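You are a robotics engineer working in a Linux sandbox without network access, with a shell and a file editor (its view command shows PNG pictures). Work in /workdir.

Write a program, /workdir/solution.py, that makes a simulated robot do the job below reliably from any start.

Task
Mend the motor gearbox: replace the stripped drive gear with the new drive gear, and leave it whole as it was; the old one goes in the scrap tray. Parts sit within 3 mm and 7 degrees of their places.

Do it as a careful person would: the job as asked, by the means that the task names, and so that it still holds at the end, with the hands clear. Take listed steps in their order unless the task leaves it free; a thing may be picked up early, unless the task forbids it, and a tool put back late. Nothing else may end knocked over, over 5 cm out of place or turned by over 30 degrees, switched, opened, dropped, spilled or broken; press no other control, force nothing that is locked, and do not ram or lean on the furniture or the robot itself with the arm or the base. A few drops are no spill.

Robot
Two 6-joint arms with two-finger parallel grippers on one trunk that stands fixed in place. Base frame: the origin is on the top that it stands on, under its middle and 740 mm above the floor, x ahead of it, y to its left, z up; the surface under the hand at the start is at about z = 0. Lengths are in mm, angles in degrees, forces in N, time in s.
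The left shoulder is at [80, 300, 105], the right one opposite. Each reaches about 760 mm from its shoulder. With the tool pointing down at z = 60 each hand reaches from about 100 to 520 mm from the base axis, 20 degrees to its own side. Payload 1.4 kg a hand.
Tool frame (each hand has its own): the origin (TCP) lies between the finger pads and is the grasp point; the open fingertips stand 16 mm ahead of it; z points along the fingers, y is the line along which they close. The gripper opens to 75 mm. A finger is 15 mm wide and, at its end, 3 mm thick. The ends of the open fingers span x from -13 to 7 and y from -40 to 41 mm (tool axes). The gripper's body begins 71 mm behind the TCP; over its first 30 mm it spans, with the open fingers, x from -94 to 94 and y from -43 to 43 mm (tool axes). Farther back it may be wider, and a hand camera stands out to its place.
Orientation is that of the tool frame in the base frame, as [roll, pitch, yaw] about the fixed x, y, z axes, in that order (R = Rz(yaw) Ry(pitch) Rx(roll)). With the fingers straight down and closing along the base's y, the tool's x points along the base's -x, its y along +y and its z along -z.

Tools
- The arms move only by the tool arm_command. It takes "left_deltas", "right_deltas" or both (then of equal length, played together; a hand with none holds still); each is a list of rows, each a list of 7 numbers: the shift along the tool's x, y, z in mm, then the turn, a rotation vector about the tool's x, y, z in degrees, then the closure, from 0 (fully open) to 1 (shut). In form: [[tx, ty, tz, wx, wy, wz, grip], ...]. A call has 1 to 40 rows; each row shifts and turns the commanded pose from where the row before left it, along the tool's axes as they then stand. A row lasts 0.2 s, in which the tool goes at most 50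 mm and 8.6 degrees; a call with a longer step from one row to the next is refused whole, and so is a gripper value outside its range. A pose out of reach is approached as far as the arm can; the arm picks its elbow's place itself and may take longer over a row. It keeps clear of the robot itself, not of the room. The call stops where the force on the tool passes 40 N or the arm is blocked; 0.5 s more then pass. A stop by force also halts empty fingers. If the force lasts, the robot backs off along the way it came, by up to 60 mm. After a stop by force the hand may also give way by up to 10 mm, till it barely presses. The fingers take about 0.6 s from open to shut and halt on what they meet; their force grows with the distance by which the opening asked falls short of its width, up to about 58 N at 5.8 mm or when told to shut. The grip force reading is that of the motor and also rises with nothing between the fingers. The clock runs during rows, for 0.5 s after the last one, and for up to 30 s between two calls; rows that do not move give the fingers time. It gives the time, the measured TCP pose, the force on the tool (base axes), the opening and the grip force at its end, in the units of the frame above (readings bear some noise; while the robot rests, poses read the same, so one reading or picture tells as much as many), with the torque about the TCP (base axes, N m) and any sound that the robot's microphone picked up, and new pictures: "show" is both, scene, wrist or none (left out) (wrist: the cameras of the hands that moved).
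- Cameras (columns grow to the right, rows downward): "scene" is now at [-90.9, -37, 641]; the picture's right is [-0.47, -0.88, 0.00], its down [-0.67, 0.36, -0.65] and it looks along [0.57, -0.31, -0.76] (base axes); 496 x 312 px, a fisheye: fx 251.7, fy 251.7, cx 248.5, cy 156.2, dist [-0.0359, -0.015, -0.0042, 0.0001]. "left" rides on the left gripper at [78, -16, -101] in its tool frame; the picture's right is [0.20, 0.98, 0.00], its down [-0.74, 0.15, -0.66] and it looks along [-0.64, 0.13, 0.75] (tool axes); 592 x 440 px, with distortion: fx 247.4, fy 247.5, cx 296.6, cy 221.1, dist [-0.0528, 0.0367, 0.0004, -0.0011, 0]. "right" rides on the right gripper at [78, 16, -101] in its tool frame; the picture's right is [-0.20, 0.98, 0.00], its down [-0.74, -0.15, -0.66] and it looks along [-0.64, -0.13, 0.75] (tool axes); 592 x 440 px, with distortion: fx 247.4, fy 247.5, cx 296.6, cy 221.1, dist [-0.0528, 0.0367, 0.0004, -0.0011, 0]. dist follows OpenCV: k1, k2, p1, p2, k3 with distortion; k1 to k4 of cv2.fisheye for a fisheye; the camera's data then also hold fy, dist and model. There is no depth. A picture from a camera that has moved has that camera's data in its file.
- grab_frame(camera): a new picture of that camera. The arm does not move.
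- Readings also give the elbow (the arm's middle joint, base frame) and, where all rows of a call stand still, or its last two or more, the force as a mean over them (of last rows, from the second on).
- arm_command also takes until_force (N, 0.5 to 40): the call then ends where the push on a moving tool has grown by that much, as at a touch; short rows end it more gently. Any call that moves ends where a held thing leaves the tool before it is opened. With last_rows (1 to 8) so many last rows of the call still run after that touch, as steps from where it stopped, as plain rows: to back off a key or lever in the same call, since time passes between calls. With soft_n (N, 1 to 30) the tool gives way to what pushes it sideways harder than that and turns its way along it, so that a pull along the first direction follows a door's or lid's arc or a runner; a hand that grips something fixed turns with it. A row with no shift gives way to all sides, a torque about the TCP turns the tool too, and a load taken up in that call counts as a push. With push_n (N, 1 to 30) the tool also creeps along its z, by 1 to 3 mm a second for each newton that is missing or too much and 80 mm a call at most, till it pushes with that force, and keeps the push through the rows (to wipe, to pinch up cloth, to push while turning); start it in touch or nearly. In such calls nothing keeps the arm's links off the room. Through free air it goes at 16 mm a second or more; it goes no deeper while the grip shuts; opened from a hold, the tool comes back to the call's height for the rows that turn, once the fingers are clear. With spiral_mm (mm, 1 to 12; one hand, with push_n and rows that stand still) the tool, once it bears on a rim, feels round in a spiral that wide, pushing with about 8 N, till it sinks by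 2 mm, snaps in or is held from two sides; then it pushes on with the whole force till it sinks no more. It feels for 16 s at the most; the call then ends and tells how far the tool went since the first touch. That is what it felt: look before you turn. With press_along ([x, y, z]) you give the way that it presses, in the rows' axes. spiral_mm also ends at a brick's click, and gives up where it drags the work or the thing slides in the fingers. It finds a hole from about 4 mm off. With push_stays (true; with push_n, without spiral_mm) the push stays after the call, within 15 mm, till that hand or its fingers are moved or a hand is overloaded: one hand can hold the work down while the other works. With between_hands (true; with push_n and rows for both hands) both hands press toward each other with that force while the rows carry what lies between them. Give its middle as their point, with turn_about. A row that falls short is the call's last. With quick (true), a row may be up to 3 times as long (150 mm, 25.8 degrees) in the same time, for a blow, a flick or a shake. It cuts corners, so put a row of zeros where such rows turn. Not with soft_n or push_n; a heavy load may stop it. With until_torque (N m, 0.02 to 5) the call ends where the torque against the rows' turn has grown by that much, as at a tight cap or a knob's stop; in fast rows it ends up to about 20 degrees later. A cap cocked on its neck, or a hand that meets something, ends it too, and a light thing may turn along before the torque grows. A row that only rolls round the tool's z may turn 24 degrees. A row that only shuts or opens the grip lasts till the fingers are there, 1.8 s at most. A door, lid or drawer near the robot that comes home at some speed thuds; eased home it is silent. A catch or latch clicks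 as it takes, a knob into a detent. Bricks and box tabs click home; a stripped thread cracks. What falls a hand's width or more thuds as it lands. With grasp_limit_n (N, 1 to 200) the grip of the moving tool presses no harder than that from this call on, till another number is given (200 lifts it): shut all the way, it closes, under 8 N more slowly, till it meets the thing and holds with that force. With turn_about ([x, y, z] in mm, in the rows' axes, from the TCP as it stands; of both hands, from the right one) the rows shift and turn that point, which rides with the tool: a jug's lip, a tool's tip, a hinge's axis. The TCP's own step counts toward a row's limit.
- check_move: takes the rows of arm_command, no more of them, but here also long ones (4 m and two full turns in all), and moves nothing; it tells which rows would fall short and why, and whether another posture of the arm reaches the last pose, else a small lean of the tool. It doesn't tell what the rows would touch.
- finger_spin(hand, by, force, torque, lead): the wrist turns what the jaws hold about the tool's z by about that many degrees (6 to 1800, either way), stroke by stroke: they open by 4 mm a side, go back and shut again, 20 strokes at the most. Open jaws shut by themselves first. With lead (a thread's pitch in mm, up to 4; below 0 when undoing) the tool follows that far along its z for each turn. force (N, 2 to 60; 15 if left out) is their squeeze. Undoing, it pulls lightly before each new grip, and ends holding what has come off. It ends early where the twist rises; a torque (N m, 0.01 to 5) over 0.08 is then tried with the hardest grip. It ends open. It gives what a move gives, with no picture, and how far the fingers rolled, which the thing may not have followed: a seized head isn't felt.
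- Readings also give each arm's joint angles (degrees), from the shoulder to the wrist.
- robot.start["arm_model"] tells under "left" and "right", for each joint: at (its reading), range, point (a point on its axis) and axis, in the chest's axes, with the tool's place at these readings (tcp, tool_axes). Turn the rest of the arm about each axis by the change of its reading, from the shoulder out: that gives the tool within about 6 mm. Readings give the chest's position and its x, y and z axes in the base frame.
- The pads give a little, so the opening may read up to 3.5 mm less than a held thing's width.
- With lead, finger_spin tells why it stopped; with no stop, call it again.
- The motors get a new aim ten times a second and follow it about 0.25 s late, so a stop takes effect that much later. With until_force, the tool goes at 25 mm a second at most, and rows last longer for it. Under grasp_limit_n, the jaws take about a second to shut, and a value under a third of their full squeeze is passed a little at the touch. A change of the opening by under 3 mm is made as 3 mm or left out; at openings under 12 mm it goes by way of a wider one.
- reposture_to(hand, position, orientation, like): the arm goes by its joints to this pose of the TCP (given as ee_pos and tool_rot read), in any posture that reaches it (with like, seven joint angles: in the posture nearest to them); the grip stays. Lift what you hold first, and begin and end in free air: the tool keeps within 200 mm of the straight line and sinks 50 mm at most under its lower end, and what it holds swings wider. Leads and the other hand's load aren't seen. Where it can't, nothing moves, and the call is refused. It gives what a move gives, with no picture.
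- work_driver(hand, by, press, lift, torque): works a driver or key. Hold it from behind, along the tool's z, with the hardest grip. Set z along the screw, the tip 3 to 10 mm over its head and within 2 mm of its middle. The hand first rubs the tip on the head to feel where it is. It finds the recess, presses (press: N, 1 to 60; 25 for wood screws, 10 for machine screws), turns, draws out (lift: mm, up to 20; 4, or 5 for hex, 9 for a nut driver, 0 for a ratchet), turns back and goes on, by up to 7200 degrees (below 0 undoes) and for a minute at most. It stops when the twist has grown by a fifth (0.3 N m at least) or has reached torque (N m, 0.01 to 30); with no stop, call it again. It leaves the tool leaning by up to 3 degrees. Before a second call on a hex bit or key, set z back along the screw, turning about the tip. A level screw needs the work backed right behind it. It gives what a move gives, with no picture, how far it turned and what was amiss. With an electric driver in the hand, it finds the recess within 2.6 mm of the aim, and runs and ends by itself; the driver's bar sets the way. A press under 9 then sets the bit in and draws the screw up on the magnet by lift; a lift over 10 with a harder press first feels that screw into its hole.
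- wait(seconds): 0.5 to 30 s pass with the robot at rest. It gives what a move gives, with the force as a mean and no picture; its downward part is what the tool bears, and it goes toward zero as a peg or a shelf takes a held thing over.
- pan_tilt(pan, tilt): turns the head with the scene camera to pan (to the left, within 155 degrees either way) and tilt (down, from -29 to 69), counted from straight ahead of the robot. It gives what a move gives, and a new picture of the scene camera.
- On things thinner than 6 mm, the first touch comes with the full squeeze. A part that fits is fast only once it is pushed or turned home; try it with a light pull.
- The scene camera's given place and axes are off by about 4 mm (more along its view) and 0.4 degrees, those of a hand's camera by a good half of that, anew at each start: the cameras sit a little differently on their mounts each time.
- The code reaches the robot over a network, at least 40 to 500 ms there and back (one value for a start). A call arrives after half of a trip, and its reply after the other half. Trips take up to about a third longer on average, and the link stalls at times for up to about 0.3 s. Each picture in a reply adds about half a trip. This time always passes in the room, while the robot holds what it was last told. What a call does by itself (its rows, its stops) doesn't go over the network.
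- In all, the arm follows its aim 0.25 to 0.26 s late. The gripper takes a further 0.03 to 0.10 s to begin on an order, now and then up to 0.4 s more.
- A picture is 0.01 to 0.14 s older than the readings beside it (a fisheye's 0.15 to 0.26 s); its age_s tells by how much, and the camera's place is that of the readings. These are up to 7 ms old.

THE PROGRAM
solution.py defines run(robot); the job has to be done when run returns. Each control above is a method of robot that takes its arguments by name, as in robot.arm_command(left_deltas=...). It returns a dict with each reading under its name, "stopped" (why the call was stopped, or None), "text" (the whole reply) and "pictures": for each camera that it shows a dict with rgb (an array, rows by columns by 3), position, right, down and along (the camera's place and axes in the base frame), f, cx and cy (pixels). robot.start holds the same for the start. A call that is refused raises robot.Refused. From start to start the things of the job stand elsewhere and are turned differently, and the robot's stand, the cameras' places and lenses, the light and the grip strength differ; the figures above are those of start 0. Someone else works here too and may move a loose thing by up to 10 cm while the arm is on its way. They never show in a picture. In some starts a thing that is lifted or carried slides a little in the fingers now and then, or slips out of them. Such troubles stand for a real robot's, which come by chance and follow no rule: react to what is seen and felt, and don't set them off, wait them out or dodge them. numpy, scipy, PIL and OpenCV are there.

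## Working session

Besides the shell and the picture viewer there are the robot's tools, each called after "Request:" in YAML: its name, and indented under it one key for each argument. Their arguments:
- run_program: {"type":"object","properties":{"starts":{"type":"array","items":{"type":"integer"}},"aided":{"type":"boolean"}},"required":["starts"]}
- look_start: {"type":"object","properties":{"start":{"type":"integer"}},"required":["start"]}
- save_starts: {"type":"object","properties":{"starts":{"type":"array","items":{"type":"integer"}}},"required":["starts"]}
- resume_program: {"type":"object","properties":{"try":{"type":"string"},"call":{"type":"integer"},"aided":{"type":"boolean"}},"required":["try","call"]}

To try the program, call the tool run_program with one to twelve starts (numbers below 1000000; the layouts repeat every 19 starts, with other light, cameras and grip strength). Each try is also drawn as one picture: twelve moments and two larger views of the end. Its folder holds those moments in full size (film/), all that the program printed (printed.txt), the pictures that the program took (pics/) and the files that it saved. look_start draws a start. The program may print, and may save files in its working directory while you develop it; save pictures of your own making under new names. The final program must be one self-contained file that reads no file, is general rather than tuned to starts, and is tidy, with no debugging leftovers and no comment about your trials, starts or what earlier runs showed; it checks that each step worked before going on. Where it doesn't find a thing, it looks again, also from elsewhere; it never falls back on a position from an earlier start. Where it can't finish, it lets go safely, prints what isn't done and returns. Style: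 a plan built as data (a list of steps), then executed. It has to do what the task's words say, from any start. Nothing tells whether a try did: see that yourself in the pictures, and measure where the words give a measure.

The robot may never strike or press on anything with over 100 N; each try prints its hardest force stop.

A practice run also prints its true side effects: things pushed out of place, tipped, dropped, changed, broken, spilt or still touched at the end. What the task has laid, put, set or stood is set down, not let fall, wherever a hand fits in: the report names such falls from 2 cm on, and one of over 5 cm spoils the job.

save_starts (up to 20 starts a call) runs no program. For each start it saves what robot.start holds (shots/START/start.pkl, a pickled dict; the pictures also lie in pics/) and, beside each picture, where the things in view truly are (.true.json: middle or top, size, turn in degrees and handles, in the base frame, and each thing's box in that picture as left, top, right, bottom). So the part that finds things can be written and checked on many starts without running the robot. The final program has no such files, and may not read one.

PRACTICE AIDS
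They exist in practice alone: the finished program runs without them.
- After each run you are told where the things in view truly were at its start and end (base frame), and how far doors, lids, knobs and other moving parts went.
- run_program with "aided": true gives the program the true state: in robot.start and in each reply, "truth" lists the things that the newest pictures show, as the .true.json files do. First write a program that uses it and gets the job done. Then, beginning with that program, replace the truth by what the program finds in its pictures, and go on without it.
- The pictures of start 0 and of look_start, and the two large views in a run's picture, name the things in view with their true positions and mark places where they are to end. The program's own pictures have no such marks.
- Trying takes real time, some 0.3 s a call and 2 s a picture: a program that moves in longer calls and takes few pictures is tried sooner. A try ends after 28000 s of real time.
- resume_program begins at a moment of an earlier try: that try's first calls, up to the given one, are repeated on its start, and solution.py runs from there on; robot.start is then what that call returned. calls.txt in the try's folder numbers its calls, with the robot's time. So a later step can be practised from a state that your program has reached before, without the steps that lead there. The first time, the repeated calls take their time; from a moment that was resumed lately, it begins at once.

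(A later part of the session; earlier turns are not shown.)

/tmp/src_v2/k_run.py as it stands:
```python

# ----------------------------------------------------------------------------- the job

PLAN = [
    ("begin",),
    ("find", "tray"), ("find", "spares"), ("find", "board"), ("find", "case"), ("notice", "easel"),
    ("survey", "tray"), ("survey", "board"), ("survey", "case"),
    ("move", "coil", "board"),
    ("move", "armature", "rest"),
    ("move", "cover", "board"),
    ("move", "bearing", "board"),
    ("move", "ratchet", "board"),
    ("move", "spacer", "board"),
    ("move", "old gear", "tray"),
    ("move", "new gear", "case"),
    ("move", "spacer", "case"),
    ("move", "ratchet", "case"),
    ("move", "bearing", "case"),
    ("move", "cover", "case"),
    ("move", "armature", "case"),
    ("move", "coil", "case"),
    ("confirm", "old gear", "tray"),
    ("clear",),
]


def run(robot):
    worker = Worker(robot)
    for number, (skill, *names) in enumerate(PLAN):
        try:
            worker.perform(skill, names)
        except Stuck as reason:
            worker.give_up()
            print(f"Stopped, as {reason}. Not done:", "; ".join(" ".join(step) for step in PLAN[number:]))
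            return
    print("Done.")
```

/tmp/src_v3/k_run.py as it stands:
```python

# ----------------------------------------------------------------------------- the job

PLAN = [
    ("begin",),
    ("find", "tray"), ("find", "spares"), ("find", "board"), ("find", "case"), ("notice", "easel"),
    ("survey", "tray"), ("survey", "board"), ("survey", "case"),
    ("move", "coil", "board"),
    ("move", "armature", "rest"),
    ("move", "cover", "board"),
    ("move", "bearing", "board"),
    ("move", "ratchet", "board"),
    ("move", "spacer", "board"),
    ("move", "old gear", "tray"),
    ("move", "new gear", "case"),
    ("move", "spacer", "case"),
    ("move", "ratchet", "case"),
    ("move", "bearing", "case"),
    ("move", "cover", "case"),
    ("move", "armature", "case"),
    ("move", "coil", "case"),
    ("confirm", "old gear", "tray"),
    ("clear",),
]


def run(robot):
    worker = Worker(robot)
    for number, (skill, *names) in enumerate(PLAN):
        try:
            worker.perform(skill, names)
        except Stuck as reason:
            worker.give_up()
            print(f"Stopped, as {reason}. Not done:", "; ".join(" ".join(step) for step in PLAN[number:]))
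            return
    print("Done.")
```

```bash
cd /workdir; cat src/g_bench.py src/h_search.py
```

```text
# ----------------------------------------------------------------------------- the bench as it is seen

ENOUGH = 40  # pixels of edge from which a thing can be judged
SURE = 0.45  # the share of them that must be borne out for a new place to be believed
FAINT = 0.3  # the share below which a thing is left out of a fit
GONE = 0.12  # and the share below which it has gone from its place
GIVE = 45  # mm by which a rolling part may push the leaflet back
# What is tried for a thing that may have shifted: below which share, how much lower, in what doubt, for what gain
NUDGES = [(SURE, 0, flat(6, 4), 0.1)]
SLIDES = [(0.7, 0, (4, 0.5, 4, 5, 5, 1), 0.15), (FAINT, 0, (10, 1, 10, 12, 12, 3), 0.25),
          *((0.65, sunk, (3, 0.5, 4, 1.5, 4, 1), 0.2) for sunk in (10.5, 17.5, 24.5, 31.5))]


class Lost(Mishap):
    """A thing is not where it was believed to be."""

    def __init__(self, thing, sign="is not where it was"):
        super().__init__(f"the {thing.name} {sign}")
        self.thing = thing


class Bench:
    """The arms, the head and the things, kept up to date by every picture."""

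    def __init__(self, robot):
        self.belief, self.rng = Belief(), np.random.default_rng(0)
        self.arms = [Arm(robot, side, self.belief) for side in ("left", "right")]
        self.head = Head(robot, self.belief)
        self.things = things = {name: Thing(name, self.belief) for name in SHAPES}
        self.seen = {}
        things["rest"].put(things["board"], frame((7.7, 62.3, 0)), flat(2))
        things["leaflet"].put(things["easel"], frame(UP * 2, turn((62, 0, 0))), flat(0.1))
        for name in STANCES:
            self.mount(things[name], things["spares" if name == "new gear" else "case"])

    def mount(self, part, parent):
        """Takes a part to be in its socket."""
        doubt = {"armature": (0.3, 0.3, 0.1, 0.5, 0.5, 0.02), "cover": flat(0.4, 0.7), "coil": flat(1.2)}
        part.put(parent, frame(SOCKETS[part.name, parent.name].place), doubt.get(part.name, flat(0.4)))

    def known(self):
        return [thing for thing in self.things.values() if thing.known()]

    def other(self, arm):
        return self.arms[arm is self.arms[0]]

    def nearest(self, point):
        return sorted(self.arms, key=lambda arm: arm.polar(point)[1])

    def sockets(self, part):
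        """The things that have a socket for a part, each with the part's pose in it."""
        parents = (thing for thing in self.known() if socket_of(part, thing))
        return {parent: parent.pose() @ frame(socket_of(part, parent).place) for parent in parents}

    def obstacles(self):
        """The things at rest with their poses; a missing part counts as being in each of its sockets."""
        for thing in self.things.values():
            if thing.seat is None:
                yield from ((thing, pose) for pose in self.sockets(thing).values())
            elif thing.known() and not thing.in_hand():
                yield thing, thing.pose()

    def backdrop(self, things):
        """The shapes and poses of things among which a missing one is sought; the leaflet as far back as it may be."""
        return [(thing.shape, thing.pose() @ frame(-UP * GIVE * (thing.name == "leaflet"))) for thing in things]

    def floors(self, points):
        """For each point, the thing over whose floor it is (None for the table), and that floor's height."""
        under, heights = np.full(len(points), None), np.zeros(len(points))
        for name, (height, *half) in FLOORS.items():
            thing = self.things[name]
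            if thing.known():
                on = (np.abs(carry(inverse(thing.pose()), points)[:, :2]) < half).all(axis=1)
                under[on], heights[on] = thing, height
        return under, heights

    def adopt(self, thing, pose):
        """Takes a missing thing to be at the pose that a search has found."""
        if thing.name not in STANCES:
            return thing.put(None, upright(*pose[:2, 3], heading(pose[:3, 0])), flat(8, 6))
        fitter = self.nearest(self.things["case"].pose()[:3, 3])[0]
        outward = bearing(fitter.polar(pose[:3, 3])[0])
        if thing.name not in ONE_WAY_UP and pose[:3, 2] @ (UP - 0.4 * outward) < 0:
            pose = thing.turned(pose, (180, 0, 0))
        is_round = not STANCES[thing.name][0].period
        for parent, place in self.sockets(thing).items():
            gap = gap_between(place, pose)
            if np.linalg.norm(gap[:3]) < 3.5 and (lean_of(pose) if is_round else np.linalg.norm(gap[3:])) < 7:
                return self.mount(thing, parent)
        if is_round:
            pose = thing.turned(pose, UP * heading(-pose[2, :2]))
        stance, foot = footing(thing.name, pose)
        height, doubt = self.floors(foot[None, :3, 3])[1][0], (3, 3, 2, 4, 4, 4 * bool(stance.period) + 0.02)
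        if lean_of(foot) < 7 and foot[2, 3] < height + 3:
            foot, doubt = upright(*foot[:2, 3], heading(foot[:3, 0]), height), flat(3, 4 * bool(stance.period))
        thing.put(None, foot @ stance.pose(), doubt, inverse(stance.pose()))
        return self.shove_easel(thing)

    def shove_easel(self, part):
        """The light easel slides back from a part that rolls against it, and from the fingers that take that part."""
        easel, leaflet = self.things["easel"], self.things["leaflet"]
        if easel.known():
            local = carry(inverse(leaflet.pose()) @ part.pose(), part.outline)
            depth = 14 - local[np.abs(local[:, 0]) < easel.radius, 2].min(initial=np.inf)
            if 0 < depth < GIVE + 20:
                easel.put(None, easel.pose() @ frame((0, 1.1 * depth, 0)), easel.doubt)

    def in_view(self, view):
        back = inverse(view.eye)
        outlines = {thing: carry(back @ thing.pose(), thing.outline) for thing in self.known()}
        return [thing for thing, points in outlines.items()
                if (view.inside(view.project(points), -30) & (points[:, 2] > 20)).any()]

    def fit(self, camera, view, things):
        """Fits the camera's and the things' places to a picture, within their doubts."""
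        chosen = np.unique(np.concatenate([camera.blocks(), *(thing.blocks() for thing in things)]))
        shapes = [thing.shape for thing in things]

        def place(values):
            state = self.belief.mean.copy()
            state[chosen] = values
            back = inverse(camera.eye(state))
            return [back @ thing.pose(state) for thing in things]

        def see(poses):
            return sight(view, shapes, poses)

        mean, cov = self.belief.part(chosen)
        return chosen, refine(view, see, place, mean, cov, search(view, see, place, mean, cov, self.rng))

    def refit(self, camera, view, things, thing, sunk, doubt):
        """The fit if a thing has sunk and strayed, with the belief from which that fit starts."""
        before = self.belief.mean.copy(), self.belief.cov.copy()
        self.belief.mean[thing.block[2]] -= sunk
        self.belief.blur(thing.block, doubt)
        trial = self.fit(camera, view, things)[1], self.belief.mean, self.belief.cov
        self.belief.mean, self.belief.cov = before
        return trial

    def correct(self, camera, view, things, slides):
        """Corrects the belief by a picture; loose things may have been nudged, and the held one if it `slides`."""
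        chosen, fit = self.fit(camera, view, things)
        freed = set()
        for i in np.argsort(-fit.shown):
            thing, better = things[i], []
            for below, sunk, doubt, gain in NUDGES if thing.loose() else SLIDES * (slides and thing.in_hand()):
                if fit.shown[i] > ENOUGH and fit.found[i] < below and sunk < thing.height:
                    other, *start = self.refit(camera, view, things, thing, sunk, doubt)
                    if other.found[i] > max(fit.found[i] + gain, SURE) and other.score() > fit.score():
                        better.append((other, *start))
            if better:
                fit, self.belief.mean, self.belief.cov = max(better, key=lambda trial: trial[0].score())
                freed.add(thing)
        self.seen = {thing: found for thing, shown, found in zip(things, fit.shown, fit.found) if shown > ENOUGH}
        present = [thing for thing in things if self.seen.get(thing, 1) > FAINT]
        if present and len(present) < len(things):
            chosen, fit = self.fit(camera, view, present)
        if present and fit.found @ fit.shown > SURE * fit.shown.sum():
            self.belief.learn(chosen, fit.values, fit.cov)
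            for part in freed & {arm.held for arm in self.arms}:
                part.put(part.parent, part.seat_on(part.parent), part.doubt, part.pivot)

    def look(self, camera, slides=True):
        """Learns from a camera's newest picture, and gives it with the things that are known to be in it."""
        view, self.seen = camera.view(), {}
        if camera.held:
            camera.held.put(camera, camera.held.seat, camera.held.doubt, camera.held.pivot)
        for arm in self.arms:
            if arm.offers and arm is not camera:
                view.blinds += arm.blinds(arm.width, inverse(view.eye) @ arm.pose())
        things = [thing for thing in self.in_view(view) if thing.lineage()[0].name != "easel"]
        if things:
            self.correct(camera, view, things, slides)
        view.eye = camera.eye()
        view.scene = [(shape, inverse(view.eye) @ pose) for shape, pose in self.backdrop(self.in_view(view))]
        return view


# ----------------------------------------------------------------------------- the search for a missing thing

TILE = 80  # pixels within which a thing's look is taken to stay the same
CLOSE = 330  # mm within which a picture tells how a part lies
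PROMISING, LIKELY, CERTAIN = 1.0, 3.0, 6.0  # scores of a lead
YAWS = {"tray": range(0, 90, 10), "easel": range(-129, -50, 3)}  # the tray is square, and the easel faces the robot
LOOKALIKES = {"cover": 180 * np.eye(3), "ratchet": [(180, 0, 0)],  # turns after which a thing looks much the same
              "case": [(0, 0, yaw) for yaw in range(0, 360, 15)], "board": [(0, 0, 180)],
              "spares": [(0, 0, yaw) for yaw in (90, 180, 270)]}


@dataclass
class Lead:
    """A pose that a missing thing may have, with what the pictures say of it."""
    pose: np.ndarray
    centre: np.ndarray
    score: float
    witnesses: int  # pictures from close by that bear it out


class Search:
    """Goes through the pictures taken since a thing went missing, and keeps the best leads."""

    def __init__(self, bench, thing):
        self.bench, self.thing, self.is_part = bench, thing, thing.name in STANCES
        self.views, self.leads, self.inspected = [], [], []
        riders = [other for other in bench.things.values() if thing in other.lineage()[:-1]]
        self.shapes = [other.shape for other in [thing, *riders]]
        self.seats = [np.eye(4), *(other.seat_on(thing) for other in riders)]
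        spin = 15 if thing.name == "cover" else 0.02
        self.doubt = (6, 6, 6, 15, 15, spin) if self.is_part else (8, 8, 4, 0.4, 0.4, 6)
        self.hints = [] if thing.last_seen is None else [thing.last_seen] + [
            pose for pose in bench.sockets(thing).values() if np.linalg.norm((pose - thing.last_seen)[:2, 3]) < 60]

    def attitudes(self):
        """The poses, a few degrees apart, in which the thing's middle may be over a point of a level face."""
        if not self.is_part:
            return [upright(0, 0, yaw) for yaw in YAWS.get(self.thing.name, range(0, 360, 10))]
        poses, step = [], 15 if self.thing.height > 100 else 30
        for stance in STANCES[self.thing.name]:
            poses += [upright(0, 0, yaw) @ stance.pose() for yaw in range(0, stance.period or 1, step)]
            if not stance.period and self.thing.height < 20:
                poses += [frame(UP * 0.7 * self.thing.radius, turn(42 * bearing(yaw))) @ stance.pose()
                          for yaw in range(0, 360, 60)]
        return [shifted(pose, self.thing.centre(pose) * (-1, -1, 0)) for pose in poses]

    def grounds(self):
        """Points all over each face that the thing may rest on, with the thing to which that face belongs."""
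        (x0, x1), (y0, y1) = REGIONS.get(self.thing.name, TABLE)
        points = np.stack(np.meshgrid(np.arange(x0, x1, 2.0), np.arange(y0, y1, 2.0), [0.0]), axis=-1).reshape(-1, 3)
        under, heights = self.bench.floors(points)
        for floor in dict.fromkeys(under) if self.is_part else [None]:
            on = under == floor
            yield floor, points[on] + UP * heights[on, None]
            if floor is self.bench.things["case"]:
                yield floor, points[on] + UP * 64

    def guesses(self, view):
        """The poses at which a picture looks most like the thing."""
        back, attitudes, guesses = inverse(view.eye), self.attitudes(), []
        size = self.thing.radius
        for floor, points in self.grounds():
            local = carry(back, points + UP * min(size, self.thing.height / 2))
            pixels, distance = view.project(local), np.linalg.norm(local, axis=1)
            gaps = np.clip(size * view.focal[0] / distance / 6, 2, 5).round()
            steep = distance < 1.9 * view.eye[2, 3]
            kept = np.flatnonzero(steep & (local[:, 2] > 0.3 * distance) & view.inside(pixels))
            kept = kept[np.unique(pixels[kept] // (0.8 * gaps[kept, None]) @ (1, 1000), return_index=True)[1]]
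            kept = kept[~view.hides(local[kept])]
            tiles = pixels[kept] // TILE @ (1, 1000)
            under = [(floor.shape, back @ floor.pose())] if floor else []
            for tile in set(tiles):
                spots, gap = points[kept[tiles == tile]], np.median(gaps[kept[tiles == tile]]).round()
                here = (self.best_spot(view, under, attitude, spots, gap) for attitude in attitudes)
                guesses += sorted(here, key=lambda guess: -guess[0])[:2 if self.is_part else 6]
        return [pose for _, pose in sorted(guesses, key=lambda guess: -guess[0])[:10]]

    def best_spot(self, view, under, attitude, spots, gap):
        """Of some spots near one another, the one at which the picture is most like the thing in this attitude."""
        back, centre = inverse(view.eye), spots.mean(axis=0)
        edges = self.see(view, under, back @ shifted(attitude, centre))
        weight = edges.length * np.clip(np.linalg.norm(edges.step, axis=1), 0, 0.5)
        if weight.sum() < 4:
            return -1.0, attitude
        chosen = self.bench.rng.choice(len(weight), 80, p=weight / weight.sum())
        moves = edges.slopes[chosen] @ (back[:3, :3] @ (spots - centre).T)
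        scores = edges.likeness(view, moves.transpose(2, 0, 1), gap, chosen).mean(axis=1)
        return scores.max() * min(weight.sum(), 60) ** 0.25, shifted(attitude, spots[scores.argmax()])

    def see(self, view, scene, pose):
        bodies = [(shape, pose @ seat) for shape, seat in zip(self.shapes, self.seats)] + scene
        edges = sight(view, *zip(*bodies), len(self.shapes))
        edges.body[:] = 0
        return edges

    def judge(self, pose, level=False):
        """Fits the thing, from near a pose, to the nearest pictures that have it in view."""
        middle, results = self.thing.middle, []
        places = {view: carry(inverse(view.eye), self.thing.centre(pose)) for view in self.views}
        views = sorted((view for view, place in places.items() if place[2] > 30 and view.inside(view.project(place), 0)
                        and not view.hides(place[None])[0]), key=lambda view: np.linalg.norm(places[view]))
        doubt = np.minimum(self.doubt, (6, 6, 3, 0.5, 0.5, 15)) if level else self.doubt
        mean, cov = np.zeros(6), np.diag(np.square(doubt))

        def moved(values):
            return pose @ middle @ nudge(values) @ inverse(middle)

        for view in views[:4]:
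            def place(values):
                return [inverse(view.eye) @ moved(values)]

            def see(poses):
                return self.see(view, view.scene, poses[0])

            starts = [mean] * self.is_part + [search(view, see, place, mean, cov, self.bench.rng)]
            fit = max((refine(view, see, place, mean, cov, start) for start in starts), key=Fit.score)
            results.append((*fit.weakest, np.linalg.norm(places[view])))
            mean, cov = fit.values, 2 * fit.cov + np.diag(np.minimum(doubt, 1.5) ** 2)
        shown, found, distance = np.reshape(results, (-1, 3)).T
        score = np.sqrt(shown) @ (found - (0.35 if self.is_part else 0.25))
        witnesses = np.count_nonzero((shown > 25) & (found > 0.4) & (distance < CLOSE))
        return Lead(moved(mean), self.thing.centre(moved(mean)), score, witnesses)

    def plausible(self, pose):
        """Does the thing at this pose rest on something, and not sink into it?"""
        if not self.is_part or any(np.linalg.norm(self.thing.centre(pose) - self.thing.centre(place)) < 4
                                   for place in self.bench.sockets(self.thing).values()):
            return True
        skin = carry(pose, self.thing.outline)
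        core = self.thing.centre(pose) + (skin - self.thing.centre(pose)) / 4
        gaps = [(skin[:, 2].min(), core[:, 2].mean())]
        for shape, place in self.bench.backdrop(self.bench.known()):
            local = [carry(inverse(place), points) for points in (skin, core)]
            gaps += [(solid.distance(local[0]).min(), solid.distance(local[1]).mean()) for solid in shape]
        outer, inner = np.min(gaps, axis=0)
        return -4.5 < outer < 7 and inner > -1

    def add(self, view):
        """Weighs the old leads, the hints and new guesses against one more picture."""
        self.views.append(view)
        leads = [self.judge(pose) for pose in [*self.hints, *(lead.pose for lead in self.leads), *self.guesses(view)]]
        if leads:
            best = max(leads, key=lambda lead: lead.score).pose
            leads += [self.judge(self.thing.turned(best, by)) for by in LOOKALIKES.get(self.thing.name, ())]
        self.leads = []
        for lead in sorted(leads, key=lambda lead: -lead.score):
            if lead.score and len(self.leads) < 4 and self.plausible(lead.pose) and not self.near(lead.centre, 15):
                self.leads.append(lead)

    def near(self, point, within):
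        return [lead for lead in self.leads if np.linalg.norm(lead.centre - point) < within]

    def best(self, score):
        return self.leads[0] if self.leads and self.leads[0].score > score else None

    def settled(self, witnesses=2):
        lead = self.best(CERTAIN if self.is_part else LIKELY)
        return lead is not None and (not self.is_part or lead.witnesses >= witnesses)

    def verdict(self):
        """The pose of the best lead; that of a part is set level if the pictures allow this nearly as well."""
        lead = self.leads[0]
        up = lead.pose[2, :3] * np.sign(lead.pose[2, 2])
        if not self.is_part or up[2] < 0.4:
            return lead.pose
        tilt = np.degrees(np.arccos(min(up[2], 1))) * unit(cross(UP, up))
        level = self.judge(self.thing.turned(lead.pose, tilt), level=True)
        return level.pose if level.score > 0.75 * lead.score else lead.pose

    def hunch(self):
        """The place of the best lead for a part that has not yet been looked at from close by, or None."""
        for lead in self.leads if self.is_part and len(self.inspected) < 8 else ():
            if lead.score > PROMISING and all(np.linalg.norm(lead.centre - old) > 30 for old in self.inspected):
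                self.inspected.append(lead.centre)
                return lead.centre
        return None
```

```bash
cd /workdir; cat src/j_skill.py src/k_run.py
```

```text
# ----------------------------------------------------------------------------- skills

HELD_DOUBT = (0.7, 0.4, 0.6, 0.6, 0.8, 0.4)  # along the fingers' course, across it and up; and about these
POSTURE_DOUBT = (0.2, 0.3, 0.3, 1.5, 1.5, 1.0)  # of the joints' offsets in a posture that is new to an arm
GLANCES = ((320, 60, 0), (330, 260, 0), (380, -130, 0))  # where the head looks
SWEEP = [np.array((x, y, 0.0)) for x in (150, 310, 470) for y in range(-330, 620, 185)]  # and where the hands do
TRIES = 8


class Worker:
    """What the robot can do with the things on the bench. Each skill checks its outcome and raises Mishap."""

    def __init__(self, robot):
        self.bench = Bench(robot)
        self.planner = Planner(self.bench)
        self.exits = {}  # for a hand at its work, the direction in which it leaves and the level at which it is free
        self.parked = set()
        self.vouched = set()  # things that were missed, but then found where they had been
        self.failures = 0  # in the present step

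    # ---- going about

    def look(self, arm, expected=None):
        """Learns from a hand's picture, which must not speak against a thing that it should show."""
        self.bench.look(arm)
        for thing in expected.lineage() if expected else ():
            loose = thing.name != "rest" and not thing.in_hand()
            if loose and thing not in self.vouched and self.bench.seen.get(thing, 1) < GONE:
                raise Lost(thing)

    def leave(self, arm):
        """Takes a hand straight out from its work."""
        direction, level = self.exits.get(arm, (UP, 0))
        for _ in range(3):
            short = level - arm.pose()[:3, 3] @ direction
            if short > 4:
                arm.go(shifted(arm.pose(), short * direction), pace=8 if arm.held else 15)
        self.exits.pop(arm, None)

    def park(self, arm):
        if arm not in self.parked:
            self.leave(arm)
            arm.follow(self.planner.route(arm, parking(arm)), pace=20 if arm.held else 35, look=False)
            self.parked.add(arm)

    def travel(self, arm, goal):
        if not self.bench.other(arm).offers:
            self.park(self.bench.other(arm))
        self.leave(arm)
        self.parked.discard(arm)
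        arm.follow(self.planner.route(arm, goal), pace=20 if arm.held else 35)

    def arrive(self, arm, goal, thing):
        """Travels to a pose by a thing, and judges that thing's place afresh from there."""
        self.travel(arm, goal)
        for each in thing.lineage() if thing else ():
            if each.loose():
                self.bench.belief.blur(each.block, (1.2, 1.2, 0, 0, 0, 0.6))
        self.look(arm, thing)

    def settle(self, arm, aim, within, thing):
        """Brings the tool to a pose that each new picture of a thing may correct."""
        for leeway in within * np.array((1, 1, 1.1, 1.3, 1.5, 1.7, 2)):
            goal = aim()
            if span(arm.pose(), goal) < 4 * leeway and apart(arm.pose(), goal) < leeway:
                return
            arm.go(goal, pace=12)
            if arm.held_up and not arm.held and thing.strayed:
                raise Lost(thing, "does not lie as it seemed to")
            if arm.held_up:
                raise Blocked(f"something is in the way of the {arm.side} hand")
            self.look(arm, thing)

    def begin(self):
        for arm in self.bench.arms:
            arm.find_mount(self.bench.rng)
        self.clear()

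    def clear(self):
        for arm in sorted(self.bench.arms, key=lambda arm: arm.offers):
            self.park(arm)

    # ---- finding

    def views_of(self, point, count):
        """Brings a free hand's camera to bear on a point from one side after another."""
        free = [arm for arm in self.bench.nearest(point) if not arm.held]
        for arm, aside in product(free, (0, 45, -45, 80, -80)):
            arm.opening = 15
            goal = self.planner.vantage(arm, point, aside) if count else None
            if goal is not None:
                self.travel(arm, goal)
                count -= 1
                yield arm

    def first_views(self, search):
        """Cameras that bear on where a thing was last seen, then on the whole table."""
        last = GLANCES[0] if search.thing.last_seen is None else search.thing.last_seen[:3, 3] * (1, 1, 0)
        close = self.views_of(last + UP * 15, 4 if search.is_part else 0)
        yield from (arm for arm in self.bench.arms if search.is_part and arm not in self.parked)
        yield from islice(close, 1)
        for point in GLANCES[:1 if search.is_part else None]:
            self.clear()
            self.bench.head.aim_at(point)
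            yield self.bench.head
        yield from close
        for point in sorted(SWEEP, key=lambda point: np.linalg.norm(point - last)):
            yield from self.views_of(point, 1)

    def all_views(self, search):
        """After each first view, close views of what seems to be the thing, for as long as it seems so."""
        for camera in self.first_views(search):
            yield camera
            while (point := search.hunch()) is not None:
                for arm in self.views_of(point, 4):
                    yield arm
                    if not any(lead.score > PROMISING for lead in search.near(point, 30)):
                        break

    def find(self, thing):
        """Looks for a thing until the pictures leave no doubt."""
        search = Search(self.bench, thing)
        for camera in self.all_views(search):
            search.add(self.bench.look(camera))
            if search.settled(witnesses=2 + (self.failures > 1)):
                break
        if search.best(LIKELY) is None:
            raise Stuck(f"the {thing.name} was not found")
        self.bench.adopt(thing, search.verdict())
        if thing.last_seen is not None and span(thing.last_seen, thing.pose()) < 8:
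            self.vouched.add(thing)
        self.bench.look(camera)

    def notice(self, thing):
        """Looks with the head for a thing that only has to be kept clear of."""
        search = Search(self.bench, thing)
        for point in GLANCES:
            if not search.settled():
                self.bench.head.aim_at(point)
                search.add(self.bench.look(self.bench.head))
        if search.settled():
            self.bench.adopt(thing, search.verdict())

    def survey(self, thing):
        """Looks at a thing from close by, which also tells how the arm's readings are off."""
        point = carry(thing.pose(), UP * thing.height / 2)
        arm = self.bench.nearest(point)[0]
        for aside in (20, -20):
            goal = self.planner.vantage(arm, point, aside)
            if goal is not None:
                self.travel(arm, goal)
                self.look(arm, thing)

    # ---- taking and putting

    def seize(self, arm, part, grasp, way_out, start):
        """Comes in on a part from `start` mm along `way_out`, and grips it."""
        def aim(by):
            return shifted(part.pose() @ grasp.tool, by * way_out)

        arm.opening = arm.spread = grasp.spread
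        self.arrive(arm, aim(start), part)
        self.settle(arm, partial(aim, start), 3, part)
        self.exits[arm] = way_out, aim(start)[:3, 3] @ way_out
        for short in (0, 2, 3.5):  # fingers that meet a wider part under this one try higher up
            self.settle(arm, partial(aim, short), 1.3, part)
            arm.grip(0)
            excess = arm.width - grasp.width
            if -3.5 < excess < 2.5:
                seat = inverse(arm.pose()) @ part.pose()
                part.put(arm, shifted(seat, carry(seat, grasp.pivot[:3, 3]) * (0, -1, 0)), HELD_DOUBT, grasp.pivot)
                arm.held, arm.held_width = part, arm.width
                arm.bear(WEIGHTS[part.name])
                return
            arm.grip(arm.spread, look=False)
            if excess < 0:
                break
        raise Lost(part)

    @staticmethod
    def let_go(arm):
        arm.held = None
        arm.bear(0)
        arm.grip(arm.spread, look=False)

    def take(self, arm, part, grasp):
        """Grips a part and lifts it clear."""
        self.seize(arm, part, grasp, UP, self.planner.rise(part, part.pose(), grasp))
        self.leave(arm)
        self.look(arm)

    def hand_over(self, arm, grasp, pose):
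        """Holds the part out at this pose; the other hand takes it by this grasp and stands it upright."""
        part, other = arm.held, self.bench.other(arm)
        self.travel(arm, pose @ hold_of(arm).tool)
        self.look(arm)
        arm.offers = True
        for each in (arm, other):
            self.bench.belief.blur(each.offsets, POSTURE_DOUBT)
        self.seize(other, part, grasp, -(part.pose() @ grasp.tool)[:3, 2], BACK_OFF)
        self.exits = {arm: (-arm.pose()[:3, 2], BACK_OFF - arm.pose()[:3, 3] @ arm.pose()[:3, 2])}
        arm.offers, other.offers = False, True
        self.let_go(arm)
        self.park(arm)
        other.offers = False
        for each in (arm, other):
            self.bench.belief.blur(each.offsets, POSTURE_DOUBT)
        self.look(other)
        self.set_aside(other)
        part.lose()
        self.find(part)

    def feel(self, arm, centre, radius):
        """Rubs the held part round on the rim that it rests on, pressing lightly, for it to sink in."""
        angles = np.arange(0, 541, 30)
        radii = radius * np.minimum(1, np.minimum(angles, 540 - angles) / 90)
        poses = [shifted(centre, size * bearing(angle)) for angle, size in zip(angles, radii)]
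        arm.play(arm.through(poses)[1:], press=WEIGHTS[arm.held.name] + 1.5)

    def lower(self, arm, aim, within, home):
        """Lowers the held part to a pose, feeling for the way where it is held up; `home` presses it down there."""
        press = WEIGHTS[arm.held.name] + 1.5
        arm.go(aim(), pace=5, press=press * home)
        for radius in (0, 2, 3, 4.5, 6, None):
            self.bench.look(arm, slides=radius != 0)
            high = arm.pose()[2, 3] - aim()[2, 3]
            if high < within:
                return
            if radius == 0:
                arm.go(aim(), pace=5, press=press)
            elif radius:
                self.feel(arm, above(aim(), high - 1), radius)
        raise Blocked(f"the {arm.held.name} stays {high:.0f} mm high")

    @staticmethod
    def snap_in(arm):
        """Pushes the held part straight down, ever harder, till it is heard to snap in."""
        joints, press = arm.joints, 6
        while not arm.snapped and arm.force[2] < 32 and press < 46:
            press += 4
            arm.play([joints] * 3, press=(press - 2, press, press), look=False)
        arm.play([joints] * 8, press=np.linspace(press, 3, 8), look=False)
        if not arm.snapped:
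            raise Mishap(f"the {arm.held.name} does not snap in")

    def bring_down(self, arm, parent, seat):
        """Brings the held part to its seat; tells whether it came to rest there, or higher up on a free face."""
        part = arm.held
        socket, rise = socket_of(part, parent), self.planner.rise(part, pose_of(parent) @ seat, hold_of(arm))
        first, *stops = [stop - seat[2, 3] for stop in socket.stops] if socket else [8]

        def aim(height):
            return above(pose_of(parent) @ seat, height) @ hold_of(arm).tool

        self.arrive(arm, aim(rise), parent)
        self.exits[arm], arm.snapped = (UP, aim(rise)[2, 3]), False
        try:
            self.settle(arm, partial(aim, first), 0.9 if socket else 3, parent)
            for stop in stops:
                self.lower(arm, partial(aim, stop), 2.5, False)
            self.lower(arm, partial(aim, 0), 3 if socket else 7, True)
        except Blocked:
            if socket or not self.failures:
                raise
            return False
        if socket and socket.snaps:
            self.snap_in(arm)
        return True

    def put(self, arm, parent, seat):
        """Sets the held part down, lets go and makes sure that it stays."""
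        part, seated = arm.held, self.bring_down(arm, parent, seat)
        where = inverse(pose_of(parent)) @ part.pose()
        part.strayed = False
        if socket_of(part, parent):
            self.bench.mount(part, parent)
            part.seat = seat
        elif seated and lean_of(seat) < 1:
            doubt = flat(1.2, 1.5 * (part.name == "cover"))
            part.put(parent, upright(*where[:2, 3], heading(where[:3, 0]), seat[2, 3]), doubt)
        else:
            part.lose()
        self.let_go(arm)
        self.leave(arm)
        if part.known():
            self.look(arm, part)
        else:
            self.find(part)

    def set_aside(self, arm, clear_of=None):
        """Puts the held part down wherever there is room, but not next to the part `clear_of`."""
        for _, _, parent, seat in Errand(self.planner, arm.held, None).asides(arm, hold_of(arm)):
            if clear_of is None or apart(pose_of(parent) @ seat, clear_of.pose()) > NEIGHBOURLY:
                return self.put(arm, parent, seat)
        raise Stuck(f"there is no place for the {arm.held.name}")

    def shove(self, arm, part, touch, shift):
        """Brings the shut fingers down behind a part, pushes it along by `shift` and finds it anew."""
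        def aim(height):
            return above(part.pose() @ touch, height)

        arm.opening, rise = 0, max(30, part.height + 5)
        self.arrive(arm, aim(rise), part)
        self.settle(arm, partial(aim, rise), 3, part)
        self.exits[arm] = UP, aim(rise)[2, 3]
        self.settle(arm, partial(aim, 0), 1.3, part)
        goal = shifted(aim(0), shift)
        part.lose()
        arm.go(goal, pace=5, look=False)
        arm.go(shifted(goal, -6 * unit(shift)), look=False)
        self.leave(arm)
        self.find(part)

    def next_step(self, part, target):
        """The next step for a part, or None if none is needed; after each failure a later choice is taken."""
        steps = list(islice(Errand(self.planner, part, target).steps(), 1 + 2 * self.failures))
        if not steps and part.in_hand():
            raise Mishap(f"the {part.name} cannot be brought to its place as it is held")
        if not steps and target is self.bench.things["tray"] is self.bench.floors(part.centre(part.pose())[None])[0][0]:
            return None
        remedies = chain(self.planner.clearings(part), self.planner.shoves(part))
        steps = steps or list(islice(remedies, self.failures // 2))
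        if not steps:
            raise Lost(part, "cannot be gripped where it seems to be")
        return steps[-1]

    def move(self, part, target):
        """Takes a part to its target: by way of the table or the other hand where no single grasp will do."""
        for _ in range(12):
            for arm in self.bench.arms:
                if arm.held not in (None, part):
                    self.set_aside(arm, clear_of=part)
            step = self.next_step(part, target) if part.strayed or part.parent is not target else None
            if step is None:
                return
            getattr(self, step[0])(*step[1:])
        raise Mishap(f"the {part.name} does not get to its place")

    def confirm(self, part, target):
        """Looks once more that a part is on its target."""
        self.survey(part)
        self.move(part, target)

    # ---- mishaps

    def free_hands(self):
        """Takes both hands out from their work; one that has lost its part opens first."""
        for arm in self.bench.arms:
            if arm.slipped() and arm.held.parent is arm:
                arm.held.lose()
            if arm.held and arm.held.parent is not arm:
                self.let_go(arm)
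        for arm in self.bench.arms:
            self.leave(arm)
        if any(arm.offers for arm in self.bench.arms):
            self.clear()
        for arm in self.bench.arms:
            arm.offers = False

    def regain(self, mishap):
        """After a mishap: finds what is missing, and sets a part that would not go in aside to be taken anew."""
        things = self.bench.things
        if isinstance(mishap, Lost) and not mishap.thing.in_hand():
            mishap.thing.lose()
        self.free_hands()
        for name in (*FIXTURES, *STANCES):
            if things[name].seat is None and things[name].last_seen is not None:
                self.find(things[name])
        for arm in self.bench.arms:
            if arm.held and not isinstance(mishap, Lost):
                self.set_aside(arm)

    def perform(self, skill, names):
        """Does one step of the plan, trying again after each mishap."""
        mishap, self.vouched = None, set()
        for self.failures in range(TRIES):
            try:
                if mishap:
                    self.regain(mishap)
                return getattr(self, skill)(*(self.bench.things[name] for name in names))
            except Mishap as error:
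                print(f"{skill} {' to '.join(names)}: {error}")
                mishap = error
        raise Stuck(mishap)

    def give_up(self):
        """Sets down what is held, and takes the hands clear."""
        for _ in range(3):
            try:
                self.free_hands()
                for arm in self.bench.arms:
                    if arm.held:
                        self.set_aside(arm)
                return self.clear()
            except (Mishap, Stuck) as error:
                print(f"letting go: {error}")


# ----------------------------------------------------------------------------- the job

def run(robot):
    worker = Worker(robot)
    for number, (skill, *names) in enumerate(PLAN):
        try:
            worker.perform(skill, names)
        except Stuck as reason:
            worker.give_up()
            print(f"Stopped, as {reason}. Not done:", "; ".join(" ".join(step) for step in PLAN[number:]))
            return
    print("Done.")
```

```bash
cd /workdir; cat src/i_plan.py
```

```text
# ----------------------------------------------------------------------------- grasps, places and routes

ROOM = 24  # mm kept between a travelling hand and anything else
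MARGINS = (10, 5, 0)  # mm to spare where a hand works: the most that can be had is taken
JAW_GAPS = 18, 10  # mm by which the open fingers are wider than a part, and that in a cramped place
CRAMPED_PITCHES = 100, 48, 110  # further pitches for a small part in a cramped place
NEIGHBOURLY = 150  # mm within which one part may keep the hands from another
SHOVES = [length * bearing(angle) for length in (30, 55, 80) for angle in range(0, 360, 20)]
BACK_OFF = 55  # mm from which one hand comes straight in to take a part from the other
COURSES = np.outer((0, 15, 30, 50, 70, 90, 100, 108), (1, -1)).ravel()[1:]  # of the fingers, from the arm's own heading
ATTITUDES = [*((0, pitch) for pitch in (44, 52, 70, 88)), *product((95, -95), (100, 112, 124))]  # course and pitch
LOOKOUTS = ((85, 130), (72, 120), (78, 170), (58, 110), (70, 200), (58, 235))  # pitch and height of a hand that looks


@dataclass(frozen=True)
class Grasp:
    """In a part's frame: the tool, and a frame between the pads with x along the fingers' course and y across it."""
    tool: np.ndarray
    pivot: np.ndarray
    width: float
    spread: float

    def backed(self, by):
        return self.tool @ frame((0, 0, -by))


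def grasp_of(stance, grip, course, pitch, gap=JAW_GAPS[0]):
    course += grip.course
    axes, back = tool_axes(course, pitch), inverse(stance.pose()) @ frame((grip.along, 0, 0))
    place = -axes @ (1, 0, 14)
    place[2] = grip.toe - min(axes[2] @ (x, 0, 16) for x in FINGERTIP)
    return Grasp(back @ frame(place, axes), back @ upright(0, 0, course, grip.toe + 4), grip.width,
                 min(grip.width + gap, FULL_WIDTH))


def hold_of(arm):
    """The grasp by which a hand holds its part."""
    return Grasp(inverse(arm.held.seat_on(arm)), arm.held.pivot, arm.held_width, arm.spread)


def toe_of(tool):
    """The height of the fingertips."""
    return min(carry(tool, (x, 0, 16))[2] for x in FINGERTIP)


def parking(arm):
    """Where a hand waits: up, drawn in and off the middle of the table."""
    course = 45 if arm.side == "left" else -13
    return frame(np.r_[arm.points[0, :2], 245] + 220 * bearing(course), tool_axes(course, 58))


def placed(balls, poses):
    """All the balls at all the poses."""
    return np.vstack([np.c_[carry(pose, balls[:, :3]), balls[:, 3]] for pose in poses])


def body_of(part):
    """Points all over a part, as balls in its frame."""
    points = np.vstack([part.outline * (share, share, 1) for share in (1, 0.5)])
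    return np.c_[points, np.zeros(len(points))]


def gap_of(balls, others):
    return (cdist(balls[:, :3], others[:, :3]) - balls[:, 3:] - others[:, 3]).min()


def axes_of(first, second):
    """Axes with x along `first`, and y toward `second`."""
    third = unit(cross(first, second))
    return np.c_[unit(first), cross(third, unit(first)), third]


class Planner:
    """Chooses among the ways of doing a thing one that is within reach and clear of all that is known."""

    def __init__(self, bench):
        self.bench = bench
        self.overlooked = ()  # parts that are thought away

    def load(self, arm):
        """Balls, in the tool's frame, that hold the hand and what it carries."""
        balls = [arm.balls(width) for width in (arm.width, arm.opening or arm.width)]
        return np.vstack(balls + [placed(body_of(arm.held), [arm.held.seat_on(arm)])] if arm.held else balls)

    def room(self, arm, balls, without=None, floor=None):
        """The least gap between an arm's balls and all but the thing `without`; or all that is higher than `floor`."""
        middles, other = balls[:, :3], self.bench.other(arm)
        gaps = [solid.distance(middles) - 10 for solid in OFF_LIMITS]
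        if floor is None:
            blind = not all(self.bench.things[name].known() for name in FIXTURES)
            gaps.append(middles[:, 2] - 180 * blind)
        if other.offers:
            theirs = placed(self.load(other), [other.pose()])
            gaps.append((cdist(middles, theirs[:, :3]) - theirs[:, 3]).min(axis=1))
        else:
            waits = parking(other)
            gaps.append(PARKED_ARM.distance(carry(inverse(upright(*waits[:2, 3], course_of(waits))), middles)))
        for thing, pose in self.bench.obstacles():
            if thing is not without and thing not in self.overlooked:
                local = carry(inverse(pose), middles)
                gaps += [solid.distance(local) for solid in thing.shape
                         if floor is None or abs(pose[2, 2]) < 0.98 or carry(pose, UP * solid.z1)[2] > floor + 1]
        return (np.min(gaps, axis=0) - balls[:, 3]).min()

    def rise(self, part, pose, grasp):
        """How far the hand goes straight down to, and up from, a part at this pose."""
        rises = [30, carry(pose, part.outline)[:, 2].max() + 15 - toe_of(pose @ grasp.tool)]
        for parent, place in self.bench.sockets(part).items():
            if np.linalg.norm((place - pose)[:2, 3]) < 15:
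                rises.append(socket_of(part, parent).stops[0] + 10 - pose[2, 3])
        return max(rises)

    def suits(self, arm, part, pose, grasp, margin):
        """Can the open hand go straight down to the part at this pose, and up again?"""
        if not min(125 + 11 * margin, 200) < arm.polar(pose[:3, 3])[1] < 720:
            return False
        poses = [above(pose @ grasp.tool, height) for height in np.linspace(0, self.rise(part, pose, grasp), 5)]
        balls, floor = placed(arm.balls(grasp.spread), poses), carry(pose, part.outline)[:, 2].min()
        return ((balls[:, 2] - balls[:, 3]).min() > floor - 4.5 and self.room(arm, balls, part, floor) > margin - 3
                and arm.joints_for(poses[0], margin=2 + 0.4 * margin) is not None
                and arm.joints_for(poses[-1], margin=1 + 0.4 * margin, tips=(0, 4 - 0.4 * margin)) is not None)

    def holds(self, part, pose, margin, every):
        """The arms and grasps that can take a part at this pose; of grasps that differ only in spin, one or `every`."""
        stance, foot = footing(part.name, pose)
        grips = stance.grips if margin == 0 or stance is not STANCES[part.name][0] else stance.grips[:1]
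        pitches = dict.fromkeys(stance.pitches + CRAMPED_PITCHES * (margin == 0 and part.height < 20))
        for grip, pitch, arm in product(grips, pitches, self.bench.nearest(pose[:3, 3])):
            courses = [] if stance.period else arm.polar(pose[:3, 3])[0] - heading(foot[:3, 0]) + COURSES
            grasps = (grasp_of(stance, grip, course, pitch, JAW_GAPS[margin == 0]) for course in [*courses, 0, 180])
            fitting = (grasp for grasp in grasps if self.suits(arm, part, pose, grasp, margin))
            yield from ((arm, grasp) for grasp in islice(fitting, None if every or stance.period else 1))

    def within_grasp(self, part, overlooked=()):
        """Can a part be gripped where it is, if the `overlooked` parts are thought away?"""
        self.overlooked = overlooked
        within = any(self.holds(part, part.pose(), 0, False))
        self.overlooked = ()
        return within

    def clearings(self, part):
        """The ways to take up a neighbour that keeps the hands from a part; those that are enough come first."""
        near = [other for other in self.bench.known() if other.name in STANCES and other is not part
                and other.loose() and apart(other.pose(), part.pose()) < NEIGHBOURLY]
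        near.sort(key=lambda other: (not self.within_grasp(part, [other]), apart(other.pose(), part.pose())))
        for other in near if self.within_grasp(part, near) else ():
            holds = (hold for margin in MARGINS for hold in self.holds(other, other.pose(), margin, False))
            yield from (("take", arm, other, grasp) for arm, grasp in islice(holds, 1))

    def touches(self, arm, part, shift):
        """The poses of the shut hand, just behind a part, from which it can push that part along by `shift`."""
        pose, body = part.pose(), placed(body_of(part), [part.pose()])
        stance, foot = footing(part.name, pose)
        for pitch, course in product(FALLEN_PITCHES, arm.polar(pose[:3, 3])[0] - heading(foot[:3, 0]) + COURSES[::2]):
            touch = grasp_of(stance, Grip(0, stance.grips[0].toe), course, pitch, 0)
            behind = (shifted(pose, -by * unit(shift)) for by in range(90, 0, -2))
            clear = list(takewhile(lambda at: gap_of(placed(arm.balls(0), [at @ touch.tool]), body) > 1, behind))
            way = [shifted(at, share * shift) for at in clear[-1:] for share in (0, 1, 0.5)]
            if way and all(self.suits(arm, part, at, touch, 0) for at in way):
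                yield way[0] @ touch.tool

    def shoves(self, part):
        """The ways to push a part over its floor to where it can be gripped."""
        pose, arm = part.pose(), self.bench.nearest(part.pose()[:3, 3])[0]
        for shift in SHOVES:
            way = [shifted(pose, share * shift) for share in (1.2, 0.8, 0.5, 0.25)]
            floors = self.bench.floors(np.array([part.centre(pose), part.centre(way[0])]))[1]
            if floors[0] == floors[1] and self.room(arm, placed(body_of(part), way), part, floors[0]) > 0:
                for touch in islice(self.touches(arm, part, shift), 1):
                    if any(self.holds(part, way[1], 0, False)):
                        yield "shove", arm, part, inverse(pose) @ touch, shift

    def spots(self, arm, part, parent):
        """Free places for a part on a thing's floor or on the table, in that thing's frame, the handiest first."""
        height, *half = FLOORS[parent.name] if parent else (0, 150, 500)
        counts = (np.array(half) - part.radius - 8) // 14
        spots = np.stack(np.meshgrid(*(14 * np.arange(-count, count + 1) for count in counts), [height]), axis=-1)
        spots = spots.reshape(-1, 3) + (0 if parent else (300, 0, 0))
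        places, free = carry(pose_of(parent), spots), []
        reaches = {other: np.linalg.norm(places[:, :2] - other.points[0, :2], axis=1) for other in self.bench.arms}
        if parent is None:
            costs = sum(np.abs(reach - 330) for reach in reaches.values())
        elif parent.name == "board":
            to_case = np.linalg.norm(places - self.bench.things["case"].pose()[:3, 3], axis=1)
            costs = np.abs(reaches[arm] - 290) + to_case * (0.5 if part.height < 20 else -0.3)
        else:
            costs = np.linalg.norm(spots[:, :2], axis=1)
        for i in np.argsort(costs):
            column = np.array([(*places[i] + UP * z, part.radius) for z in (5, part.height)])
            if all(np.linalg.norm(spots[i] - spot) > 22 for spot in free) and self.room(arm, column, part, height) > 14:
                free.append(spots[i])
            if len(free) == (36 if parent else 12):
                break
        return free

    def route(self, arm, goal):
        """Joint angles along the lowest clear way to a pose."""
        end, balls, routes = arm.joints_for(goal, tips=SMALL_TIPS), self.load(arm), []
        if end is None:
            raise Mishap(f"the {arm.side} hand cannot reach {goal[:3, 3].round()}")
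        at_ends = self.room(arm, placed(balls, [arm.pose(), goal]))
        for height in range(int(min(arm.pose()[2, 3], goal[2, 3])), 340, 15):
            knots = [arm.joints, self.raised(arm, arm.pose(), height), self.raised(arm, goal, height), end]
            if any(knot is None for knot in knots):
                continue
            legs = [np.linspace(a, b, 2 + int(np.abs(b - a).max() / 1.5)) for a, b in zip(knots, knots[1:])]
            up, across, down = (self.room(arm, placed(balls, [arm.pose(joints=at) for at in leg])) for leg in legs)
            if min(up, down) > min(3, at_ends - 3) and across > min(3, at_ends - 1):
                routes.append((min(across, min(up, down) + max(0, ROOM + 3 - at_ends), ROOM), np.vstack(legs)))
                if routes[-1][0] == ROOM:
                    break
        if not routes:
            raise Mishap(f"the {arm.side} hand has no clear way to {goal[:3, 3].round()}")
        return max(routes, key=lambda route: route[0] // 3)[1]

    @staticmethod
    def raised(arm, pose, height):
        """Joint angles that have the tool over this pose at `height` or more, tipped if need be."""
        course, reach = arm.polar(pose[:3, 3])
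        lift = max(0, height - pose[2, 3])
        outward = bearing(course) * np.clip(220 - reach, 0, lift)
        return arm.joints_for(shifted(pose, UP * lift + outward), tips=range(0, 46, 3))

    def vantage(self, arm, point, aside):
        """A clear pose from which the hand's camera has a point in plain view, or None."""
        course, balls = arm.polar(point)[0] + aside, self.load(arm)
        for (pitch, height), ahead in product(LOOKOUTS, (24, 16, 29, 8)):
            pose = frame(UP * height, tool_axes(course, pitch))
            eye = carry(pose, arm.mount[:3, 3])
            back = (eye[2] - point[2]) / np.tan(np.radians(pitch - ahead)) + eye @ bearing(course)
            pose = shifted(pose, point * (1, 1, 0) - bearing(course) * back)
            if (arm.polar(pose[:3, 3])[1] > 170 and arm.joints_for(pose, margin=3) is not None
                    and self.room(arm, placed(balls, [pose])) > ROOM):
                return pose
        return None


class Errand:
    """Chooses the next step that brings a part nearer to its target."""

    def __init__(self, planner, part, target):
        self.planner, self.bench, self.part, self.target = planner, planner.bench, part, target
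        if part.name == "armature" and part.strayed:  # on its rest it can be gripped anew in the proper way
            self.target = planner.bench.things["rest"]
        self.stances, self.board = STANCES[part.name], planner.bench.things["board"]
        self.spots, self.finals = cache(planner.spots), cache(self.grasps_that_finish)

    def steps(self):
        """Steps of the best kind that can be done, as (skill, arguments): each by another grasp."""
        part, held = self.part, self.part.in_hand()
        holds = cache(lambda margin, every: [(part.parent, hold_of(part.parent))] if held
                      else list(self.planner.holds(part, part.pose(), margin, every)))
        for sequel in (self.as_it_was, self.direct, self.relay, self.tip_over, self.turn_over):
            every, any_found = sequel == self.turn_over or (sequel == self.as_it_was and self.keeps_spin()), False
            for margin in MARGINS:
                for arm, grasp in holds(margin, every):
                    for step in islice(sequel(arm, grasp, margin), 1):
                        any_found = True
                        yield step if held else ("take", arm, part, grasp)
            if any_found:
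                return

    def keeps_spin(self):
        return self.target is self.bench.things["case"]

    def puts(self, arm, grasp, margin, parent, courses, stance=None):
        """The ways to put the part on `parent` by this grasp; with no `courses`, turned as it was."""
        part, base, socket, stance = self.part, pose_of(parent), socket_of(self.part, parent), stance or self.stances[0]
        tool = stance.pose() @ grasp.tool
        if tool[2, 2] > -0.6 or part.name == "armature" and (stance is self.stances[0]) != bool(socket):
            return
        for spot in [socket.place] if socket else self.spots(arm, part, parent):
            away = arm.polar(carry(base, spot))[0] - heading(base[:3, 0]) - course_of(tool)
            for yaw in [0] if courses is None else away + courses:
                seat = upright(*spot[:2], yaw, spot[2]) @ stance.pose()
                if self.planner.suits(arm, part, base @ seat, grasp, margin) and (
                        socket or self.planner.room(arm, placed(body_of(part), [base @ seat]), part, spot[2]) > 10):
                    yield "put", arm, parent, seat

    def as_it_was(self, arm, grasp, margin):
        """Straight to the target: on the case turned as it was, elsewhere with the hand turned but little."""
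        return self.puts(arm, grasp, margin, self.target, None if self.keeps_spin() else COURSES[:7]) if margin else ()

    def direct(self, arm, grasp, margin):
        """Straight to the target, with any spin that makes no difference."""
        spin_matters = self.keeps_spin() and self.stances[0].period
        return self.puts(arm, grasp, margin, self.target, None if spin_matters else COURSES)

    def grasps_that_finish(self, stance):
        """The arms and grasps by which the part can go straight to the target from this stance."""
        grasps = [grasp_of(stance, stance.grips[0], course, pitch)
                  for pitch in stance.pitches for course in ((0, 180) if stance.period else (0,))]
        return [(arm, grasp) for arm, grasp in product(self.bench.arms, grasps) if any(self.direct(arm, grasp, 3))]

    def leads_on(self, stance, pose):
        for arm, grasp in self.finals(stance):
            spins = [0] if stance.period else arm.polar(pose[:3, 3])[0] - heading(pose[:3, 0]) + COURSES[:5]
            if any(self.planner.suits(arm, self.part, pose @ upright(0, 0, spin), grasp, 5) for spin in spins):
                return True
        return False

    def relay(self, arm, grasp, margin):
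        """To a place from which the other hand or another grasp can take it on."""
        for stance, parent in product(self.stances[:1 + (self.part.height > 50)], (None, self.board)):
            for step in self.puts(arm, grasp, margin, parent, COURSES, stance) if self.finals(stance) else ():
                if self.leads_on(stance, pose_of(parent) @ step[-1]):
                    yield step

    def lay(self, arm, grasp, margin):
        """To a free spot of the table, as low as the hand can get it; what leans will then lie down."""
        seats = []
        for (course, pitch), spot in product(ATTITUDES, self.spots(arm, self.part, None)):
            pose = frame(rotation=tool_axes(arm.polar(spot)[0] + course, pitch)) @ inverse(grasp.tool)
            lowest = min(carry(pose, self.part.outline)[:, 2].min(), toe_of(pose @ grasp.tool) - 1.5)
            seats.append(shifted(pose, spot - (*self.part.centre(pose)[:2], lowest)))
        for seat in sorted(seats, key=lambda seat: round(self.part.centre(seat)[2])):
            if self.planner.suits(arm, self.part, seat, grasp, margin):
                yield "put", arm, None, seat

    def tip_over(self, arm, grasp, margin):
        """Down so that it tips upright, if this grasp cannot stand it so."""
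        if self.part.name == "armature" or any(self.puts(arm, grasp, margin, None, COURSES[:5])):
            return ()
        limit = 55 if self.part.height < 20 else 30
        return (step for step in self.lay(arm, grasp, margin) if lean_of(step[-1]) < limit)

    def asides(self, arm, grasp):
        """The ways to put the held part out of the way: in a socket off the case, standing free, or as it will lie."""
        parents = [*(thing for thing in self.bench.sockets(self.part) if thing.name != "case"), self.board, None]
        for margin, parent in product(MARGINS, parents):
            yield from self.puts(arm, grasp, margin, parent, COURSES)
        yield from self.lay(arm, grasp, 0)

    def turn_over(self, arm, grasp, margin):
        """To the other hand, which takes it by a grasp that can stand it upright."""
        other, stance = self.bench.other(arm), self.stances[0]
        if self.part.name == "armature" or grasp.tool[2, 2] < -0.75:
            return
        mine = np.vstack([placed(arm.balls(grasp.width), [grasp.tool]),
                          placed(arm.balls(grasp.spread), [grasp.backed(by) for by in (0, 15, 30)])])
        seconds = []
        for grip, course, pitch in product(stance.grips, range(0, 360, stance.period or 30), {*stance.pitches, 52}):
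            second = grasp_of(stance, grip, course, pitch)
            sight_line = np.linspace(carry(second.tool, other.mount[:3, 3]), second.pivot[:3, 3], 8)[:-2]
            theirs = np.vstack([placed(other.balls(second.width), [second.tool]), np.c_[sight_line, np.full(6, 4)],
                                placed(other.balls(second.spread), [second.backed(by) for by in (0, 15, 30)])])
            seconds.append((min(gap_of(mine, theirs), 12) - 0.5 * stance.grips.index(grip), second))
        for gap, second in sorted(seconds, key=lambda pair: -pair[0])[:12]:
            if gap > margin / 2 - 1:
                yield from (("hand_over", arm, second, pose) for pose in self.meetings(arm, grasp, second, margin))

    def meetings(self, arm, grasp, second, margin):
        """Poses of the part in free air at which both hands can work on it."""
        other, ours, theirs = self.bench.other(arm), grasp.tool[:3, 2], second.tool[:3, 2]
        for dip, swing, x, z in product((45, 70, 20, 0), (0, 20, -20), (300, 240), (270, 220)):
            across, onward = turn(UP * swing) @ (0, -arm.outward, 0), tool_axes(swing, dip)[:, 2]
            rotation = axes_of(across, onward) @ axes_of(ours - theirs, ours + theirs).T
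            pose = frame((x, 0, z) - rotation @ second.pivot[:3, 3], rotation)
            tools = [(hand, pose @ each.backed(by))
                     for hand, each in ((arm, grasp), (other, second)) for by in (0, BACK_OFF)]
            if ((pose @ second.tool @ other.mount)[2, 2] < 0.25
                    and all(hand.joints_for(tool, margin=5 + margin) is not None for hand, tool in tools)
                    and all(self.planner.room(hand, placed(hand.balls(FULL_WIDTH), [tool]), self.part) > ROOM
                            for hand, tool in tools)):
                yield pose
```

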